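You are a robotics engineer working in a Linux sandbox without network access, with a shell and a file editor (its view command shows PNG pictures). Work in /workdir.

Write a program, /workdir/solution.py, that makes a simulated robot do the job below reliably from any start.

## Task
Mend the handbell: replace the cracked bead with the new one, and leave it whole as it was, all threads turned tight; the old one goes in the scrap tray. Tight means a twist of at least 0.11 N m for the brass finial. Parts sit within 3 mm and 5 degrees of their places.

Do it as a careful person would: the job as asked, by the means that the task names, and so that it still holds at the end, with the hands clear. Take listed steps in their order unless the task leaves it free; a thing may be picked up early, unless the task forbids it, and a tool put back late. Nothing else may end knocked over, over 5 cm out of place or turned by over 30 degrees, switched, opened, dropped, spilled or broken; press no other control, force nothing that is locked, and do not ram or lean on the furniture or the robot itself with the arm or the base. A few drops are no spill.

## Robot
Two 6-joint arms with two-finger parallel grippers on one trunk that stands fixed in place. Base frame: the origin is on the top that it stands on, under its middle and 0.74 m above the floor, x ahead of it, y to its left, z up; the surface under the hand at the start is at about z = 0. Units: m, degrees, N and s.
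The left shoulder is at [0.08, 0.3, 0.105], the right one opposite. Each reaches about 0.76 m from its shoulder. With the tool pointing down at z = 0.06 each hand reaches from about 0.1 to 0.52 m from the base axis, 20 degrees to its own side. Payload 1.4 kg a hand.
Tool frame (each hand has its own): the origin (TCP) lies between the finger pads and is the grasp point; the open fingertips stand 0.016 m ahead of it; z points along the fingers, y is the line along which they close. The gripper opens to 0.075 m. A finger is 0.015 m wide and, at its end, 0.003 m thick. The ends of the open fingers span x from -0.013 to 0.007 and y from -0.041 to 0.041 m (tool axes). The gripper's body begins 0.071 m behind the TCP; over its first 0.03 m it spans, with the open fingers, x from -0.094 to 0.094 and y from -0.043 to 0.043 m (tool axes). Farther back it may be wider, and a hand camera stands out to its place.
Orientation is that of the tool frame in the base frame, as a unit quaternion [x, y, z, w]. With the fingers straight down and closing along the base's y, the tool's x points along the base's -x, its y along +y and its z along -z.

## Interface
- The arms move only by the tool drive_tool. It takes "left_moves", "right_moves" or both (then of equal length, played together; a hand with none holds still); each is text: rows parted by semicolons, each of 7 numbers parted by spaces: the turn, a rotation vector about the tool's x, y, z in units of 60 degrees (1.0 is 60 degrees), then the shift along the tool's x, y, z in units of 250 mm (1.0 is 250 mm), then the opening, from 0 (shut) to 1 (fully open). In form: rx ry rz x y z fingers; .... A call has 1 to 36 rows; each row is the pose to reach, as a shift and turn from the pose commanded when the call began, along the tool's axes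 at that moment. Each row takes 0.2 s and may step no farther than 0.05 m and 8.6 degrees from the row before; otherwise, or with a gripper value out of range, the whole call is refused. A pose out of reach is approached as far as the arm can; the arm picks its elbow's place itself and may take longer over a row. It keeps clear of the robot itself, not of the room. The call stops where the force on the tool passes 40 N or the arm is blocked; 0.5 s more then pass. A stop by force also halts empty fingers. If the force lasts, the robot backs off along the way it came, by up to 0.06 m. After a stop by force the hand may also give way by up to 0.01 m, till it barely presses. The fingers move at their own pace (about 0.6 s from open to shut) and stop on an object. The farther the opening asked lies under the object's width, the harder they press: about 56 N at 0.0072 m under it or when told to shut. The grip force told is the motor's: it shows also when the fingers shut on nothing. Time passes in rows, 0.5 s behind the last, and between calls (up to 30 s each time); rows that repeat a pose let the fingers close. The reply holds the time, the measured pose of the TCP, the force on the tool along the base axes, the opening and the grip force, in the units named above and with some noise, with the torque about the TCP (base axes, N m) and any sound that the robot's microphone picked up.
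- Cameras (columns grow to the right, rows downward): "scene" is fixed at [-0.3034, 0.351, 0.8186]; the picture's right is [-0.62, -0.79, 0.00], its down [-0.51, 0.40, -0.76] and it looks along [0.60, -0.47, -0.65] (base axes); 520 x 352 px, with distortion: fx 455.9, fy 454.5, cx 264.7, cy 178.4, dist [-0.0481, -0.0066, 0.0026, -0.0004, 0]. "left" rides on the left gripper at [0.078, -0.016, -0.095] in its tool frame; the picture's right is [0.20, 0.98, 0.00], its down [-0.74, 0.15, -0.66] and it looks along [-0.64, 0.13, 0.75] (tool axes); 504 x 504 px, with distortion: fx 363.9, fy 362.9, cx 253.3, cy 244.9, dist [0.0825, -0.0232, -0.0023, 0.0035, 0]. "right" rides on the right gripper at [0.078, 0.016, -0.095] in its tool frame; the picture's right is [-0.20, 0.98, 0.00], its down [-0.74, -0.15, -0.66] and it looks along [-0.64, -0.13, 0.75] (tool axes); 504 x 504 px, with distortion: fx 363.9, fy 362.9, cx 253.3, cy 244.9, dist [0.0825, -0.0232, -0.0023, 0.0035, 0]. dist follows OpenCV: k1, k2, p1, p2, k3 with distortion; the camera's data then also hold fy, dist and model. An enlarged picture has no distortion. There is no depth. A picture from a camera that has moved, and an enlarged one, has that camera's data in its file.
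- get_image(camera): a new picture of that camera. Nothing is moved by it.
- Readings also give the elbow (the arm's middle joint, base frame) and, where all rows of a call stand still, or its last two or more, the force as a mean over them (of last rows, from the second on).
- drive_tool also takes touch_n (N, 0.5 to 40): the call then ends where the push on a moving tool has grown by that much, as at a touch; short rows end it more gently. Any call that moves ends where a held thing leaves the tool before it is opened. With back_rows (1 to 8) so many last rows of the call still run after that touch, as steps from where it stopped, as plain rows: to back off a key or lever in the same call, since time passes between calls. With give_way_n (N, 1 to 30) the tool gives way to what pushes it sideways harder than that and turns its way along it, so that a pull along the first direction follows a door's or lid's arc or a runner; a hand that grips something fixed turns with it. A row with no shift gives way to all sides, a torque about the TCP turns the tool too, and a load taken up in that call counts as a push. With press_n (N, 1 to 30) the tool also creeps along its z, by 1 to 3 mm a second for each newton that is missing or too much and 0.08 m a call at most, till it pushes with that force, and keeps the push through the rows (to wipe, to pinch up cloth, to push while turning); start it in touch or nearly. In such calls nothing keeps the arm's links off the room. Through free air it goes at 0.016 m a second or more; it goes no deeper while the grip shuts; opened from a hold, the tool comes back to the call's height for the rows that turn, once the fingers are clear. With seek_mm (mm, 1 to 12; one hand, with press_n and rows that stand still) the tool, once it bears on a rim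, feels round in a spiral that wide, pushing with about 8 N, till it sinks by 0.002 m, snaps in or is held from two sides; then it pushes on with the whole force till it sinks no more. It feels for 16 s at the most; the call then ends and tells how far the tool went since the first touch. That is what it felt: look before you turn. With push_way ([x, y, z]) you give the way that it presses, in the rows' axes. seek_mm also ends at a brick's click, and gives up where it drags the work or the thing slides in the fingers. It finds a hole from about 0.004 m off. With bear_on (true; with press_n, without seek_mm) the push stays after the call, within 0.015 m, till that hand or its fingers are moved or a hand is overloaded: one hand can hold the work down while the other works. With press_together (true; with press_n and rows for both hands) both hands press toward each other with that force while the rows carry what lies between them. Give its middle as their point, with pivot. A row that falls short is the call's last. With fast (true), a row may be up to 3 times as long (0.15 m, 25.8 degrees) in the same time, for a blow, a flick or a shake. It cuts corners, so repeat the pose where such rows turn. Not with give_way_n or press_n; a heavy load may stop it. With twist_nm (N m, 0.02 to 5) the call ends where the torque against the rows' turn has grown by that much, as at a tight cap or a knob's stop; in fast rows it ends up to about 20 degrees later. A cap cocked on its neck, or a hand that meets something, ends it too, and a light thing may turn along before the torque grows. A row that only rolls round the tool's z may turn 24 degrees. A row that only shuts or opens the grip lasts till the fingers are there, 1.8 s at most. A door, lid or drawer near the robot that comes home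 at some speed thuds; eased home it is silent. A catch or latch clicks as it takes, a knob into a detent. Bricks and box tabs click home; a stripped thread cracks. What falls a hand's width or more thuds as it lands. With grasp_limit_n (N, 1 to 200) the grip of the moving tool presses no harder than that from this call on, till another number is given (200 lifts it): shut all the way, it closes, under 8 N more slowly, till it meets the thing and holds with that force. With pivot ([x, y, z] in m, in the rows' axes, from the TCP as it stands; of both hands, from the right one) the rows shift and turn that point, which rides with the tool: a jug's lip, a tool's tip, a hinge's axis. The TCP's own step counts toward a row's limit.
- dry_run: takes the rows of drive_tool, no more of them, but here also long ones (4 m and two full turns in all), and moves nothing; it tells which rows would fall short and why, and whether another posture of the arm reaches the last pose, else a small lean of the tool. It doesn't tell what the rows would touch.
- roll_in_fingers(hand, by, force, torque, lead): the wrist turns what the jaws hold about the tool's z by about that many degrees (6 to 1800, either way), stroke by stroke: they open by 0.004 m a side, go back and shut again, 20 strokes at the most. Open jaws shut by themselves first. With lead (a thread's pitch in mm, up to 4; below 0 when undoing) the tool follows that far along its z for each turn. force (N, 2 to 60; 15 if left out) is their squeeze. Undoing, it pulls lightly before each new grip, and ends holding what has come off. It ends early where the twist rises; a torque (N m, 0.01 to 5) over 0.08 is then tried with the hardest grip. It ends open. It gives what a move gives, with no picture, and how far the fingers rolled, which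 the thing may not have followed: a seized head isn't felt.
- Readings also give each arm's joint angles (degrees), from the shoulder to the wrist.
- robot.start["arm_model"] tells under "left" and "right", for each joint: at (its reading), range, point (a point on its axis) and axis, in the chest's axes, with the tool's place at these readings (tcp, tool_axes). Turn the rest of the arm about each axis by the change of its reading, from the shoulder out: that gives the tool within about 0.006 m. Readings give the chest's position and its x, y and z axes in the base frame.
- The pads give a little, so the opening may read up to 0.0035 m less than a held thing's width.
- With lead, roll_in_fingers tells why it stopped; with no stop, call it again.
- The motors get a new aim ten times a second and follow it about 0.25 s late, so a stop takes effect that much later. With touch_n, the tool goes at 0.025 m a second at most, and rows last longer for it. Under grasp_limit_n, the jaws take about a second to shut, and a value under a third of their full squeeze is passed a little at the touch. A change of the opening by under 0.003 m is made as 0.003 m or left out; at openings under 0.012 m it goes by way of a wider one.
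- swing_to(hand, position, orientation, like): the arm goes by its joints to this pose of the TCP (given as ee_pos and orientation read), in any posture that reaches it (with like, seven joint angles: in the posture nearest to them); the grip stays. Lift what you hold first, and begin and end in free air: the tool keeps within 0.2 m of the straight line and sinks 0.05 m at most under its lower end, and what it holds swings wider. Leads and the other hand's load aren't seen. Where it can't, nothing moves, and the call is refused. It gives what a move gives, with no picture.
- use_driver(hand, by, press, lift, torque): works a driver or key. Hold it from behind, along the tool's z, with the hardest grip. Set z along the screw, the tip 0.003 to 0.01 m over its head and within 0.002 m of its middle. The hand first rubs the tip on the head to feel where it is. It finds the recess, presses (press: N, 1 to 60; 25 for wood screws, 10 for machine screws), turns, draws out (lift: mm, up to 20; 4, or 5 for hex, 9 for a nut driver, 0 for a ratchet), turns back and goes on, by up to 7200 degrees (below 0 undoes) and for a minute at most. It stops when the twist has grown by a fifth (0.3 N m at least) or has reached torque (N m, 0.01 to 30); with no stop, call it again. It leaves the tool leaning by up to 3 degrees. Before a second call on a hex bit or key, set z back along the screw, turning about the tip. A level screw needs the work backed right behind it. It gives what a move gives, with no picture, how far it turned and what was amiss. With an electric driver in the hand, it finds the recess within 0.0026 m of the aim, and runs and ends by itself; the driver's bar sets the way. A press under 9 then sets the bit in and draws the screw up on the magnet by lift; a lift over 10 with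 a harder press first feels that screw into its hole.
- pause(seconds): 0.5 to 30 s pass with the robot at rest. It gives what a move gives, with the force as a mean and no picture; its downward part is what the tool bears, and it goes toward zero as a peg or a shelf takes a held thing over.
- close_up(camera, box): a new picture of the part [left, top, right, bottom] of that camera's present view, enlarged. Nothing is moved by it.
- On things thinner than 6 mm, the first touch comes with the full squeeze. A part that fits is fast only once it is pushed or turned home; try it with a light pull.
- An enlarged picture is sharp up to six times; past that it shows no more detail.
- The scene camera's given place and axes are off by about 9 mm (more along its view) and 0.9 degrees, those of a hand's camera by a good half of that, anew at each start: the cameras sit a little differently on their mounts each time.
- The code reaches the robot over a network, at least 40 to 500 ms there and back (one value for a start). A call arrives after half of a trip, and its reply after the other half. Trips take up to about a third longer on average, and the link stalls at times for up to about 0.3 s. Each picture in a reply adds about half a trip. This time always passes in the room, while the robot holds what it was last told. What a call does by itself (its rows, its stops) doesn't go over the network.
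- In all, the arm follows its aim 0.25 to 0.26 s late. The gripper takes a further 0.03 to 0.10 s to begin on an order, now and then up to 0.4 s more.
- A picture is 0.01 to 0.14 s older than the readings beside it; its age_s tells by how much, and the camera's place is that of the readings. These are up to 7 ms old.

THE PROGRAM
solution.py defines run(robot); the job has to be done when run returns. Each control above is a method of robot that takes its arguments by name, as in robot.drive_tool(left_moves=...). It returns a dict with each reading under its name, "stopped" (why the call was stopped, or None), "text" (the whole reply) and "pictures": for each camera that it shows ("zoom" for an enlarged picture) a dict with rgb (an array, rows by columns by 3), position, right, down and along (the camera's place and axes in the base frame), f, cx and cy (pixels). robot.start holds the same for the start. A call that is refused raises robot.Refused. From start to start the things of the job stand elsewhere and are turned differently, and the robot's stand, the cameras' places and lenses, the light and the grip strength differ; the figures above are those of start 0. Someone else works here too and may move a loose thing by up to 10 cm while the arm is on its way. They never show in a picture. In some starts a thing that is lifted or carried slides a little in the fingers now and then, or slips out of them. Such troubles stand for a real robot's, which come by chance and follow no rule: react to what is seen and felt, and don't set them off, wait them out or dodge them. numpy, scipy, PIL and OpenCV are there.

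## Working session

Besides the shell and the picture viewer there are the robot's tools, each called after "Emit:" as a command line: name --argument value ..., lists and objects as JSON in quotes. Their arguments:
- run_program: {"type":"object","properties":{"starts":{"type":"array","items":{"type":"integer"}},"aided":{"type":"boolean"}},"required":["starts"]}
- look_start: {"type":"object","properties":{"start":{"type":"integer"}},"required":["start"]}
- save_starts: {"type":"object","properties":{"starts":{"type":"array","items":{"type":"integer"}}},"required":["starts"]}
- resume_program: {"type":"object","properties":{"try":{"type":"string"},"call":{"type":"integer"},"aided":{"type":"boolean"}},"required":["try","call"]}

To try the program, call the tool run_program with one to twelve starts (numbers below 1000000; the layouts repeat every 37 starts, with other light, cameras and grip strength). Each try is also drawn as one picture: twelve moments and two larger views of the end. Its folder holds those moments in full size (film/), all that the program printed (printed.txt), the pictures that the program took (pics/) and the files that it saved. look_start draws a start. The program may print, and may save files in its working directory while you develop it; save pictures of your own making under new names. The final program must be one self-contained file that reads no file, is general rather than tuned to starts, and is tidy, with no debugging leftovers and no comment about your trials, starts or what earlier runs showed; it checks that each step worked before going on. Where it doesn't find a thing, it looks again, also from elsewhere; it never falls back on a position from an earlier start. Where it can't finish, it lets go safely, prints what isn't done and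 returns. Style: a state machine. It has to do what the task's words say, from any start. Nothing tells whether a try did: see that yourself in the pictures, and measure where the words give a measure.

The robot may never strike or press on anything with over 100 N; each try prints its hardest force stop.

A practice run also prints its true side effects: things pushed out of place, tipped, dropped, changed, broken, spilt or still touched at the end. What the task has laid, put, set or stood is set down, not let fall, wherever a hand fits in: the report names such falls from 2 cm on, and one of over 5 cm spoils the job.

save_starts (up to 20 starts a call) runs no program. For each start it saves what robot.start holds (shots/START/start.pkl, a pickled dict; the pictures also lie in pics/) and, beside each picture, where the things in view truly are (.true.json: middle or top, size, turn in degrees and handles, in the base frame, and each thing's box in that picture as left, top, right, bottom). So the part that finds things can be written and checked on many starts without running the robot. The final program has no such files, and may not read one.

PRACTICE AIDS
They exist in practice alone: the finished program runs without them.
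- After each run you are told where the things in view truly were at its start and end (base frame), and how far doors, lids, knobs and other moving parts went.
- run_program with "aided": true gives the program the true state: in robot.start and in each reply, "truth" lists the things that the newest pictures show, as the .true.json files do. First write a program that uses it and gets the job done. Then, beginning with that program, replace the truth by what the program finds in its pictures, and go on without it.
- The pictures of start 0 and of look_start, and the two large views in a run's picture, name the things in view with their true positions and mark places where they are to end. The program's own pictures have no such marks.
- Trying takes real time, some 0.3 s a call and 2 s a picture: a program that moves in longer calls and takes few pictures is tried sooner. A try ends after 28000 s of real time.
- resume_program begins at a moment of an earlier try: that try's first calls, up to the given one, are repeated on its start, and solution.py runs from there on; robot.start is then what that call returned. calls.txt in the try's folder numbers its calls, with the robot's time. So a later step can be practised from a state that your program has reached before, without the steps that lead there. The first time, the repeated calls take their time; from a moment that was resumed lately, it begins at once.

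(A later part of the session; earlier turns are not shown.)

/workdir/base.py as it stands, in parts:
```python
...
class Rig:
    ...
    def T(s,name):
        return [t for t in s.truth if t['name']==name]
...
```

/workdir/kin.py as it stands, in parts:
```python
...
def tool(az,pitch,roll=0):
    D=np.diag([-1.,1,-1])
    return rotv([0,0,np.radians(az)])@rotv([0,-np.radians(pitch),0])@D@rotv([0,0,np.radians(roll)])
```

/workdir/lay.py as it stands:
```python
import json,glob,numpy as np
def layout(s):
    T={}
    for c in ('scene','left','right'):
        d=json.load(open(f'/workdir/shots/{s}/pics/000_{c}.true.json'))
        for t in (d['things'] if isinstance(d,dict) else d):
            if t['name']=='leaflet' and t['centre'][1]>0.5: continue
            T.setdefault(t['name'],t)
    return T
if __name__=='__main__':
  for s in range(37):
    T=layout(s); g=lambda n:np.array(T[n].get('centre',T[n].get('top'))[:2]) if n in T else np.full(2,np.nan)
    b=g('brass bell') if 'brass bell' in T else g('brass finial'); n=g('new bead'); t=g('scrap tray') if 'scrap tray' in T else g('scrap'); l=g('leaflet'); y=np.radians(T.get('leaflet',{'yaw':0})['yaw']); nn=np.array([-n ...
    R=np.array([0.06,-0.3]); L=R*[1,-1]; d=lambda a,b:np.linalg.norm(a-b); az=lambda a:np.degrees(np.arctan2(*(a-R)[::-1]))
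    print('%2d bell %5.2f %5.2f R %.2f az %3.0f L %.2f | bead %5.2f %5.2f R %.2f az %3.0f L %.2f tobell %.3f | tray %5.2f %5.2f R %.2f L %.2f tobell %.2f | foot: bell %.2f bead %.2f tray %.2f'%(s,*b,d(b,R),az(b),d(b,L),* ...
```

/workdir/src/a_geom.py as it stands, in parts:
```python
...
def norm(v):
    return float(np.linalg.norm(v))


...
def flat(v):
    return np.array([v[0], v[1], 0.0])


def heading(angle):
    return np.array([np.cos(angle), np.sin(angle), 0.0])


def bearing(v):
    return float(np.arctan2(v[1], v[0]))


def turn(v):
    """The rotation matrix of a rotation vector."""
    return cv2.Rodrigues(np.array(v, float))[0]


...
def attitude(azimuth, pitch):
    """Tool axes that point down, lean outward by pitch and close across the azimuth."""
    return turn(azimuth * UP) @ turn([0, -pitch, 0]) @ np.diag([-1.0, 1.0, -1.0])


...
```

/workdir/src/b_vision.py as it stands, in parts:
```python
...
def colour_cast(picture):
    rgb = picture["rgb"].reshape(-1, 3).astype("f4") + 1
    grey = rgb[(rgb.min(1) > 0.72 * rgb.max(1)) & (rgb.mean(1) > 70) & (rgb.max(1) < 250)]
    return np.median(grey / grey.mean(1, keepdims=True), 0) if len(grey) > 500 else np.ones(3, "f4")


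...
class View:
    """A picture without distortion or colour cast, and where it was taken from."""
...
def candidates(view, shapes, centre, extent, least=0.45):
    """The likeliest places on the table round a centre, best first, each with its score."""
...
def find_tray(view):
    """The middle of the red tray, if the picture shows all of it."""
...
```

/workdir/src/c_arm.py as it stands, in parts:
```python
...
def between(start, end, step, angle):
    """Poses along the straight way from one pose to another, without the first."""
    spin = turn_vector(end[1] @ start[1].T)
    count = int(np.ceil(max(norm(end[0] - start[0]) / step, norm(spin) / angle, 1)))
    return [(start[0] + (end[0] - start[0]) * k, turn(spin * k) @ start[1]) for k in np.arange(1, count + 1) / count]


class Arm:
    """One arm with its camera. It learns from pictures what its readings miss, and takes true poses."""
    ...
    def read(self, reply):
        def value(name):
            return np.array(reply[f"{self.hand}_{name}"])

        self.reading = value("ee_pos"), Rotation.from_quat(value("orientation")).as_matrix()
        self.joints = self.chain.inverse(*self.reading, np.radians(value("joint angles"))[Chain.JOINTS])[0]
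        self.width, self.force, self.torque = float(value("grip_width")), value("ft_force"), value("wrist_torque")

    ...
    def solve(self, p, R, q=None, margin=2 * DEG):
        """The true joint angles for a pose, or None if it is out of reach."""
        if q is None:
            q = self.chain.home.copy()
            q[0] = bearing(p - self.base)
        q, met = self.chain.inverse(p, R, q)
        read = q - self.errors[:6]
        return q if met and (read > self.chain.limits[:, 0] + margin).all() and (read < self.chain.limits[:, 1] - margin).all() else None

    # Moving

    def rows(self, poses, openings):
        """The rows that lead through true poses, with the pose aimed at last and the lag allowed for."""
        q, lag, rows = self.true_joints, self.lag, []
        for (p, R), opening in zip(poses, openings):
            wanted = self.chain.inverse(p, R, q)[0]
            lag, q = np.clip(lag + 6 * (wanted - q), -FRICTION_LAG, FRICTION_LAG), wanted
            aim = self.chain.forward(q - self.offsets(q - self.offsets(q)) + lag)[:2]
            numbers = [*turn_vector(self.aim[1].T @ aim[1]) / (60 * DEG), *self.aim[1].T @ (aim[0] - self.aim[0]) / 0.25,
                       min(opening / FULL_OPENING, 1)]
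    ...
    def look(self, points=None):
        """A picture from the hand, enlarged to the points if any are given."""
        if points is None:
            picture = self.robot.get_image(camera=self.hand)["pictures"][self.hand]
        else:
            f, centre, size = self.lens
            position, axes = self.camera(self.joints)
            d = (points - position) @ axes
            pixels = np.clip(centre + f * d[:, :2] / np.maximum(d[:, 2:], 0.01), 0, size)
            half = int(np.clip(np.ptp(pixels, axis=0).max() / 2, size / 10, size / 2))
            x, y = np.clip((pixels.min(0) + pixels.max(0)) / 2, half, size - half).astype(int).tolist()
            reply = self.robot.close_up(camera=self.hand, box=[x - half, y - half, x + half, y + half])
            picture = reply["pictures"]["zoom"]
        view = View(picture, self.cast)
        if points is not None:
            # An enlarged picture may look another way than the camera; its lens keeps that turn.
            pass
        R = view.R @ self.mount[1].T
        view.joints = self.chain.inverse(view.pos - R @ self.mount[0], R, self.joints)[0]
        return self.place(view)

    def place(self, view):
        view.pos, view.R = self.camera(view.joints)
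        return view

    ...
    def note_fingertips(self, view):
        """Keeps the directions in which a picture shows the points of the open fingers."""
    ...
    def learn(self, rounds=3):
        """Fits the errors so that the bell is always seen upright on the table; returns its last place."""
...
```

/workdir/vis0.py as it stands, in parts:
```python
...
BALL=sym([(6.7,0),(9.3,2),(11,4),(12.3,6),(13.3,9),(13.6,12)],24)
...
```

View /workdir/runs/018_start1/film.png

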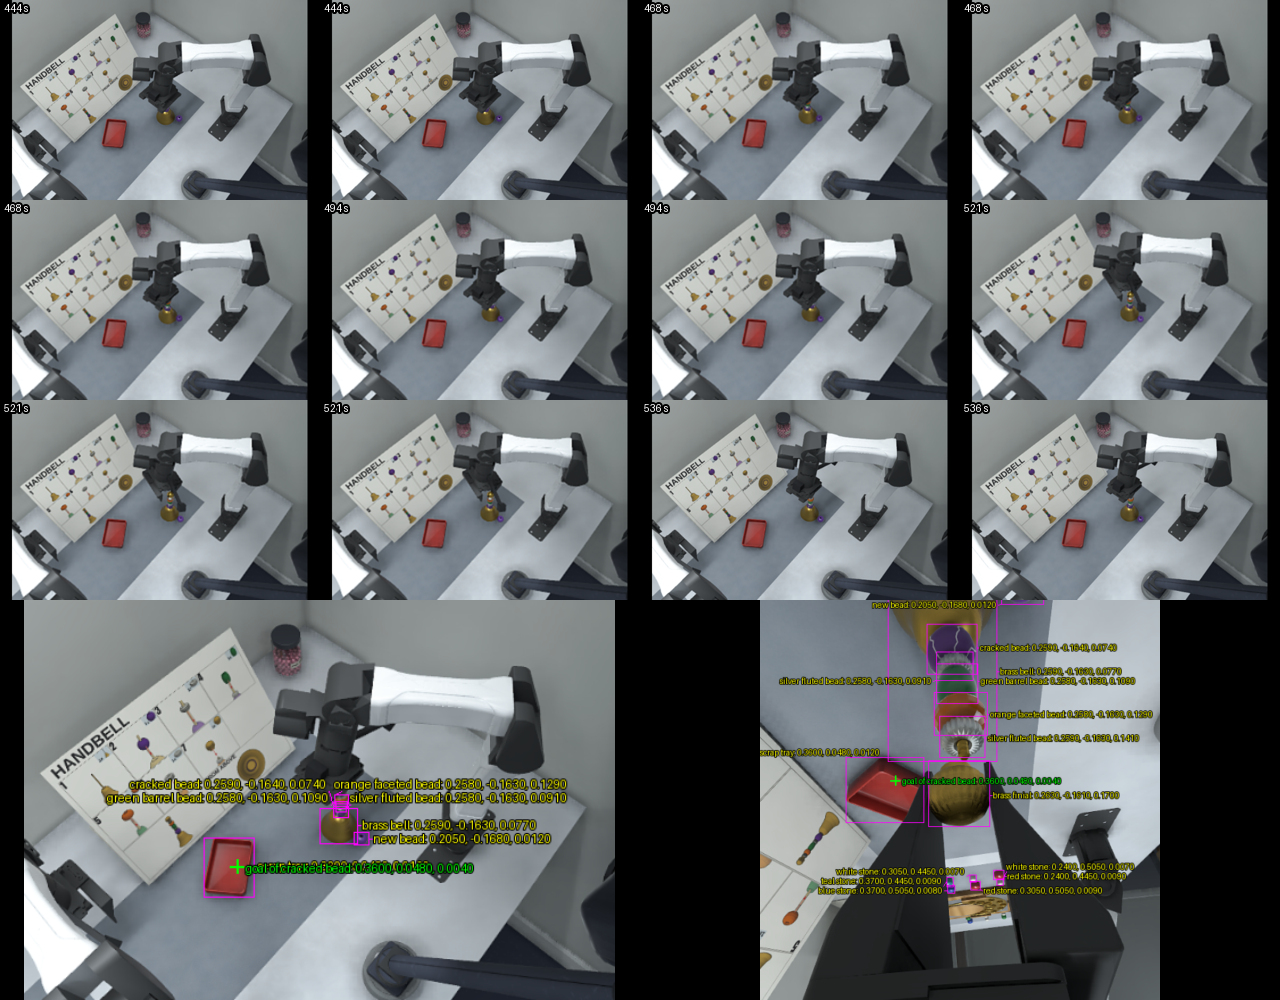

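```bash
cd /workdir && python - <<'E'
import re
s=open('src/c_arm.py').read()
s=s.replace('''        if points is not None:
            # An enlarged picture may look another way than the camera; its lens keeps that turn.
            pass
''','')
open('src/c_arm.py','w').write(s)
E
cat > lib.py <<'E'
import glob
exec(''.join(open(f).read() for f in sorted(glob.glob('/workdir/src/*.py'))))
E
cat > u1.py <<'E'
from lib import *
import pickle,time,types
from lay import layout
def up(o,z): return o+[0,z]
FULL=[(BODY,'gold'),(ROD,'gold'),(up(BALL,.062),'purple'),(up(FLUTED,.086),'silver'),(up(BARREL,.096),'green'),(up(FACETED,.121),'orange'),(up(FLUTED,.136),'silver'),(up(KNOB,.146),'gold')]
for s in range(37):
    st=pickle.load(open(f'shots/{s}/start.pkl','rb')); T=layout(s)
    pic=st['pictures']['scene']; v=View(pic,colour_cast(pic)); t=time.time()
    b=flat(T.get('brass bell',T.get('brass finial'))['centre'])
    c=candidates(v,FULL,[0.27,-0.05],0.4,0.25)
    n=candidates(v,[(BALL,'purple')],[0.27,-0.05],0.4,0.25)
    tr=find_tray(v)
    f=lambda c,b:' '.join('%.2f@%d'%(sc,1000*norm(p-b)) for p,sc in c)
    print(s,'bell',f(c,b),'| bead',f(n,flat(T['new bead']['centre'])) if 'new bead' in T else '?','| tray',None if tr is None else int(1000*norm(tr-flat(T['scrap tray']['centre']))) if 'scrap tray' in T else '?',end=' ')
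    for h in ('left','right'):
        A=Arm(types.SimpleNamespace(start=st),h); v=View(st['pictures'][h],A.cast); v.joints=A.joints; A.place(v); A.note_fingertips(v)
        if A.fingertips: A.learn(); print((A.errors[9:12]*1000).round(0),end='')
        else: print('[--]',end='')
    print()
E
python u1.py
```

```text
0 bell 0.77@15 | bead 0.92@10 0.64@68 | tray ? [-2.  4.  5.][--]
1 bell 0.62@21 | bead 0.92@18 0.45@81 | tray 15 [ 4.  1. -2.][--]
2 bell 0.79@18 | bead 0.93@24 0.66@95 | tray 25 [-11.   0.   8.][ 4. 10. -3.]
3 bell 0.57@11 | bead 0.93@5 0.44@82 | tray 3 [-3.  3.  2.][-5.  1.  3.]
4 bell 0.84@32 0.28@57 | bead 0.93@29 0.79@118 | tray 23 [-0.  0.  1.][--]
5 bell 0.70@17 | bead 0.91@17 0.50@107 | tray 18 [-1.  3. -1.][-1.  1. -2.]
6 bell 0.81@23 | bead 0.94@27 0.78@112 | tray None [-3.  4.  5.][-6. -0.  0.]
7 bell 0.73@12 | bead 0.93@18 0.61@95 | tray 16 [4. 5. 1.][-8.  1.  5.]
8 bell 0.82@14 | bead 0.94@14 0.70@40 | tray 17 [ 2. -6.  1.][--]
9 bell 0.65@14 | bead 0.89@6 0.65@123 | tray None [-3.  6.  7.][-6.  2.  4.]
10 bell 0.68@17 0.27@243 | bead 0.89@15 0.52@84 | tray 13 [-3.  2.  2.][-4. -3.  4.]
11 bell 0.85@16 | bead 0.93@20 0.76@95 | tray 14 [-0.  2. -7.][--]
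12 bell 0.78@6 0.26@40 | bead 0.92@4 0.64@139 0.32@371 | tray 1 [-4. -3.  4.][--]
13 bell 0.90@14 0.31@28 0.26@66 | bead 0.75@10 | tray 14 [-4. -3. 11.][ 2.  5. -3.]
14 bell 0.81@26 | bead 0.93@28 0.71@115 | tray 22 [--][--]
15 bell 0.67@8 | bead 0.90@12 0.57@132 | tray 17 [-2.  2. -1.][ 8. -1. -8.]
16 bell 0.57@16 | bead 0.92@12 0.34@85 | tray 12 [--][ 6.  8. -3.]
17 bell 0.53@8 | bead 0.80@16 0.30@42 | tray 12 [-1. -3.  1.][-3.  1.  7.]
18 bell 0.71@21 | bead 0.93@23 0.64@149 | tray 25 [-6.  1.  9.][-6. -0.  0.]
19 bell 0.67@57 | bead 0.87@44 0.54@101 | tray None [ 7. -2. -1.][-5. -2. -6.]
20 bell 0.48@9 | bead 0.90@18 0.76@460 0.48@474 0.28@237 | tray 17 [-3. -4. -2.][ 2. -0. -2.]
21 bell 0.74@18 | bead 0.94@14 0.62@74 | tray 15 [3. 1. 0.][7. 1. 1.]
22 bell 0.67@27 0.25@24 | bead 0.91@29 0.50@61 | tray 32 [ 1. -1. -4.][ 0. -2. -1.]
23 bell 0.54@10 | bead 0.91@5 0.32@61 | tray 5 [-3.  4.  7.][-0. -0. -3.]
24 bell 0.78@15 | bead ? | tray 17 [-8. -0.  7.][-5. -4.  8.]
25 bell 0.58@15 | bead 0.92@23 0.45@199 | tray 26 [-4.  2.  8.][-3.  1.  3.]
26 bell 0.57@15 | bead 0.92@14 0.80@391 0.61@415 0.42@142 | tray 14 [ 8.  8. -5.][--]
27 bell 0.63@12 | bead 0.91@22 0.41@106 | tray ? [ 4.  2. -2.][ 6. -3. -5.]
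28 bell 0.79@19 | bead 0.91@25 0.70@159 | tray 27 [-8.  5.  5.][ 1. -5. -0.]
29 bell 0.54@15 | bead 0.93@9 0.35@86 | tray 7 [--][--]
30 bell 0.81@17 | bead 0.69@117 | tray ? [-1. -5. -1.][--]
31 bell 0.50@10 | bead 0.90@11 0.54@366 0.27@231 | tray 11 [-11.   1.   7.][-10.   2.   6.]
32 bell 0.57@4 | bead 0.87@12 0.60@15 0.58@152 0.45@38 0.38@136 | tray None [-3. -0.  7.][-3.  5. -4.]
33 bell 0.67@3 | bead 0.89@8 0.48@78 | tray 3 [-2. -0.  2.][-4.  0.  7.]
34 bell 0.76@18 | bead 0.93@15 0.57@67 | tray 13 [-0. -2. -1.][-5. -9.  1.]
35 bell 0.78@29 0.26@77 | bead 0.92@27 0.63@69 | tray 22 [--][-8. -2. -0.]
36 bell 0.76@15 | bead 0.86@8 0.59@206 | tray 8 [ 2. -1. -8.][-7. -1.  8.]
```

```bash
cd /workdir && python - <<'E'
from lay import layout
import collections
c=collections.Counter()
for s in range(37):
    T=layout(s); c[tuple((n,tuple(T[n]['foot_top_z'])) for n in ('cracked bead','green barrel bead','orange faceted bead','brass finial','new bead') if n in T)]+=1
for k,v in c.items(): print(v,k)
E
cat > src/d_room.py <<'E'


# ---------------------------------------------------------------- the room

PITCH = 20 * DEG
TRAVEL_HEIGHT = 0.215
HOVER = 0.035
ROOM_ENOUGH = 12 * MM
LEAFLET_FOOT, LEAFLET_HEIGHT, LEAFLET_LEAN = 0.33, 0.27, 20 * DEG


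def finger_section(z):
    """The back edge and the thickness of a finger at a place along the tool."""
    return np.interp(-z, [-0.016, 0.035, 0.063], [-0.005, -0.045, -0.094]), np.interp(-z, [-0.016, 0.07], [0.004, 0.025])


def hull(width):
    """Spheres (x, y, z, radius) in the tool's frame that cover the gripper."""
    spheres = []
    for z in np.arange(0.014, -0.07, -0.007):
        back, thickness = finger_section(z)
        for x in np.linspace(back + thickness / 2, 0.006 - thickness / 2, 2 + int(-back / 0.012)):
            spheres += [(x, side * (width + thickness) / 2, z, thickness / 2) for side in (-1, 1)]
    spheres += [(x, y, -0.083, 0.012) for x in np.linspace(-0.084, -0.002, 7) for y in np.linspace(-0.033, 0.033, 6)]
    spheres += [(x, y, -0.107, 0.02) for x in np.linspace(0.015, 0.083, 4) for y in (-0.017, 0.017)]
    spheres += [(-0.044, 0, z, 0.036) for z in (-0.11, -0.14, -0.17, -0.2)] + [(-0.105, 0, -0.16, 0.036)]
    return np.array(spheres)


def clearance(poses, spheres, columns, farthest):
    """For each pose, the gap between the spheres and upright columns (x, y, radius, top) or the leaflet.

    The leaflet stands ahead of the work, behind the farthest thing that is to be reached.
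    """
    points = np.array([p + spheres[:, :3] @ R.T for p, R in poses])
    behind = (max(LEAFLET_FOOT, farthest + 0.045) - points[..., 0]) * np.cos(LEAFLET_LEAN) + points[..., 2] * np.sin(LEAFLET_LEAN)
    gaps = np.maximum(behind, points[..., 2] - LEAFLET_HEIGHT)
    for x, y, radius, top in columns:
        aside, above = np.hypot(points[..., 0] - x, points[..., 1] - y) - radius, points[..., 2] - top
        gaps = np.minimum(gaps, np.where((aside > 0) & (above > 0), np.hypot(aside, above), np.maximum(aside, above)))
    return (gaps - spheres[:, 3]).min(1)


def facing(arm, point, yaw=0.0, pitch=PITCH):
    """The attitude that leans away from the arm's base toward a point."""
    return attitude(bearing(point - arm.base) + yaw, pitch)


def post(arm, azimuth, radius=0.19):
    """A pose above everything on the table."""
    return arm.base + radius * heading(azimuth) + (TRAVEL_HEIGHT + 0.01) * UP, attitude(azimuth, PITCH)


def swing(arm, start, end):
    """Poses from one pose to another that keep to an arc round the arm's base."""
    ends = [flat(p) - arm.base for p, _ in (start, end)]
    poses = between(start, end, 0.025, 6 * DEG)
    for k, (p, R) in enumerate(poses):
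        share = (k + 1) / len(poses)
        azimuth, radius = ((1 - share) * f(ends[0]) + share * f(ends[1]) for f in (bearing, norm))
        poses[k] = arm.base + radius * heading(azimuth) + p[2] * UP, R
    return poses


def climb(arm, pose, level):
    """The stops on the way from a pose up to a level, where the tool takes its usual attitude if it must."""
    p, R = pose
    top = flat(p) + max(p[2], level) * UP
    if arm.solve(top, R) is not None:
        return [pose, (top, R)]
    middle = flat(p) + max(p[2], 0.13) * UP, R
    return [pose, middle, post(arm, bearing(p - arm.base), np.clip(norm(flat(p) - arm.base), 0.17, 0.36))]


def routes(arm, goal):
    """Ways to a goal that the joints allow, from the lowest to the highest."""
    start = arm.pose
    for level in (0.0, 0.09, 0.14, TRAVEL_HEIGHT):
        stops = climb(arm, start, level) + climb(arm, goal, level)[::-1]
        poses = [pose for a, b in zip(stops, stops[1:]) if norm(a[0] - b[0]) + norm(a[1] - b[1]) > 1e-6
                 for pose in swing(arm, a, b)] + [goal]
        if arm.reaches(poses):
            yield poses
E
python - <<'E'
s=open('/workdir/src/c_arm.py').read()
s=s.replace('''    # Moving

''','''    def reaches(self, poses):
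        q = None
        for pose in poses:
            q = self.solve(*pose, q, 0.5 * DEG)
            if q is None:
                return False
        return True

    # Moving

''')
open('/workdir/src/c_arm.py','w').write(s)
E
grep -n "stopped\|text" runs/018_start1/calls.txt | head -5; head -c 600 runs/018_start1/calls.txt; cat help0.py | head -60
```

```text
36 (('cracked bead', (0.062, 0.086)), ('green barrel bead', (0.096, 0.121)), ('orange faceted bead', (0.121, 0.136)), ('brass finial', (0.146, 0.17)), ('new bead', (0.0, 0.024)))
1 (('cracked bead', (0.062, 0.086)), ('green barrel bead', (0.096, 0.121)), ('orange faceted bead', (0.121, 0.136)), ('brass finial', (0.146, 0.17)))
1 2.2 s drive_tool
2 3.5 s pause
3 4.0 s close_up
4 6.7 s drive_tool
5 8.1 s pause
6 8.5 s get_image
7 10.4 s drive_tool
8 11.8 s drive_tool
9 14.3 s drive_tool
10 18.0 s drive_tool
11 18.4 s get_image
12 19.8 s drive_tool
13 23.6 s drive_tool
14 26.2 s drive_tool
15 30.5 s drive_tool
16 33.3 s drive_tool
17 37.0 s drive_tool
18 37.4 s get_image
19 41.8 s drive_tool
20 45.6 s drive_tool
21 46.0 s get_image
22 47.4 s drive_tool
23 51.1 s drive_tool
24 53.9 s drive_tool
25 58.2 s drive_tool
26 61.0 s drive_tool
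27 64.7 s drive_tool
28 65.2 s get_image
29 69.6 s drive_tool
30 73.3 s drive_tool
31def tip_px(v,X0,y):
    up=unit(np.cross(y,X0-v.pos)); res=0.0001; n=140
    if v.px(X0+0.001*up)[1]>v.px(X0)[1]: up=-up
    b,a=np.meshgrid(np.arange(n,-n,-1)*res,np.arange(-n,n)*res,indexing='ij')
    U=v.px(X0+a[...,None]*y+b[...,None]*up); g=samp(v.im.mean(2),U)
    dark=np.percentile(g[-30:],15); bg=np.percentile(g[:n],50)
    m=(g<dark+0.4*(bg-dark)).astype('u1'); m=cv2.morphologyEx(m,cv2.MORPH_OPEN,np.ones((5,5),'u1'))
    k,lab,st,c=cv2.connectedComponentsWithStats(m)
    i=np.bincount(lab[-1],minlength=k)[1:].argmax()+1; top=st[i,1]
    if top<6: return None
    return U[top,int(np.where(lab[top+12]==i)[0].mean())]
def calib(g,A):
    g.call('pause',seconds=0.5)
    r=g.call('close_up',camera=A.hand,box=[100,60,420,380]); v=View(r['pictures']['zoom']); p,R,w=A.p,A.R,A.w
    g.log.append(dict(tag='tips',hand=A.hand,pic=r['pictures']['zoom'],p=A.p,R=A.R,q=A.q,w=A.w,truth=g.truth))
    r=[v.ray(tip_px(v,p+R@[0.006,sg*(w/2+0.001),0.0155],R[:,1]))@R for sg in (-1,1)]
    l=np.linalg.lstsq(np.c_[-r[0],r[1]],[0,w+0.0024,0],rcond=None)[0]
    c=(v.pos-p)@R; m=c+(r[0]*l[0]+r[1]*l[1])/2; A.dc=np.array([0.006,0,0.0155])-m
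    print(A.hand,'cam',c,'dc',A.dc,r[1]*l[1]-r[0]*l[0])
def see(g,A,tag=''):
    v=View(full(g,A,tag)['pictures'][A.hand]); v.pos=v.pos+A.R@A.dc; return v
def findbell(g,A,b,a=Z,parts=STACK,first=True):
    v=see(g,A,'bell')
    if first:
        u=v.px(b+0.108*a); bl=[x for x in blob(v,'green') if x[0]>200]; c=min(bl,key=lambda x:np.linalg.norm(x[1]-u))[1]
        b=v.pos+v.ray(c)*np.linalg.norm(b+0.108*a-v.pos)-0.108*a
    f=fit(v,parts,b,a,(20,15,12,8,5,3,3)); print('bell',A.hand,f['t'],f['a'],f['good']); return f['t'],f['a']
def align(a): 
    return rotv(np.cross(Z,a))
def tr(g,*names):
    print('   ',' | '.join('%s %s yaw %s tilt %s'%(t['name'],t['centre'],t['yaw'],t['tilt']) for n in names for t in g.T(n)))
```

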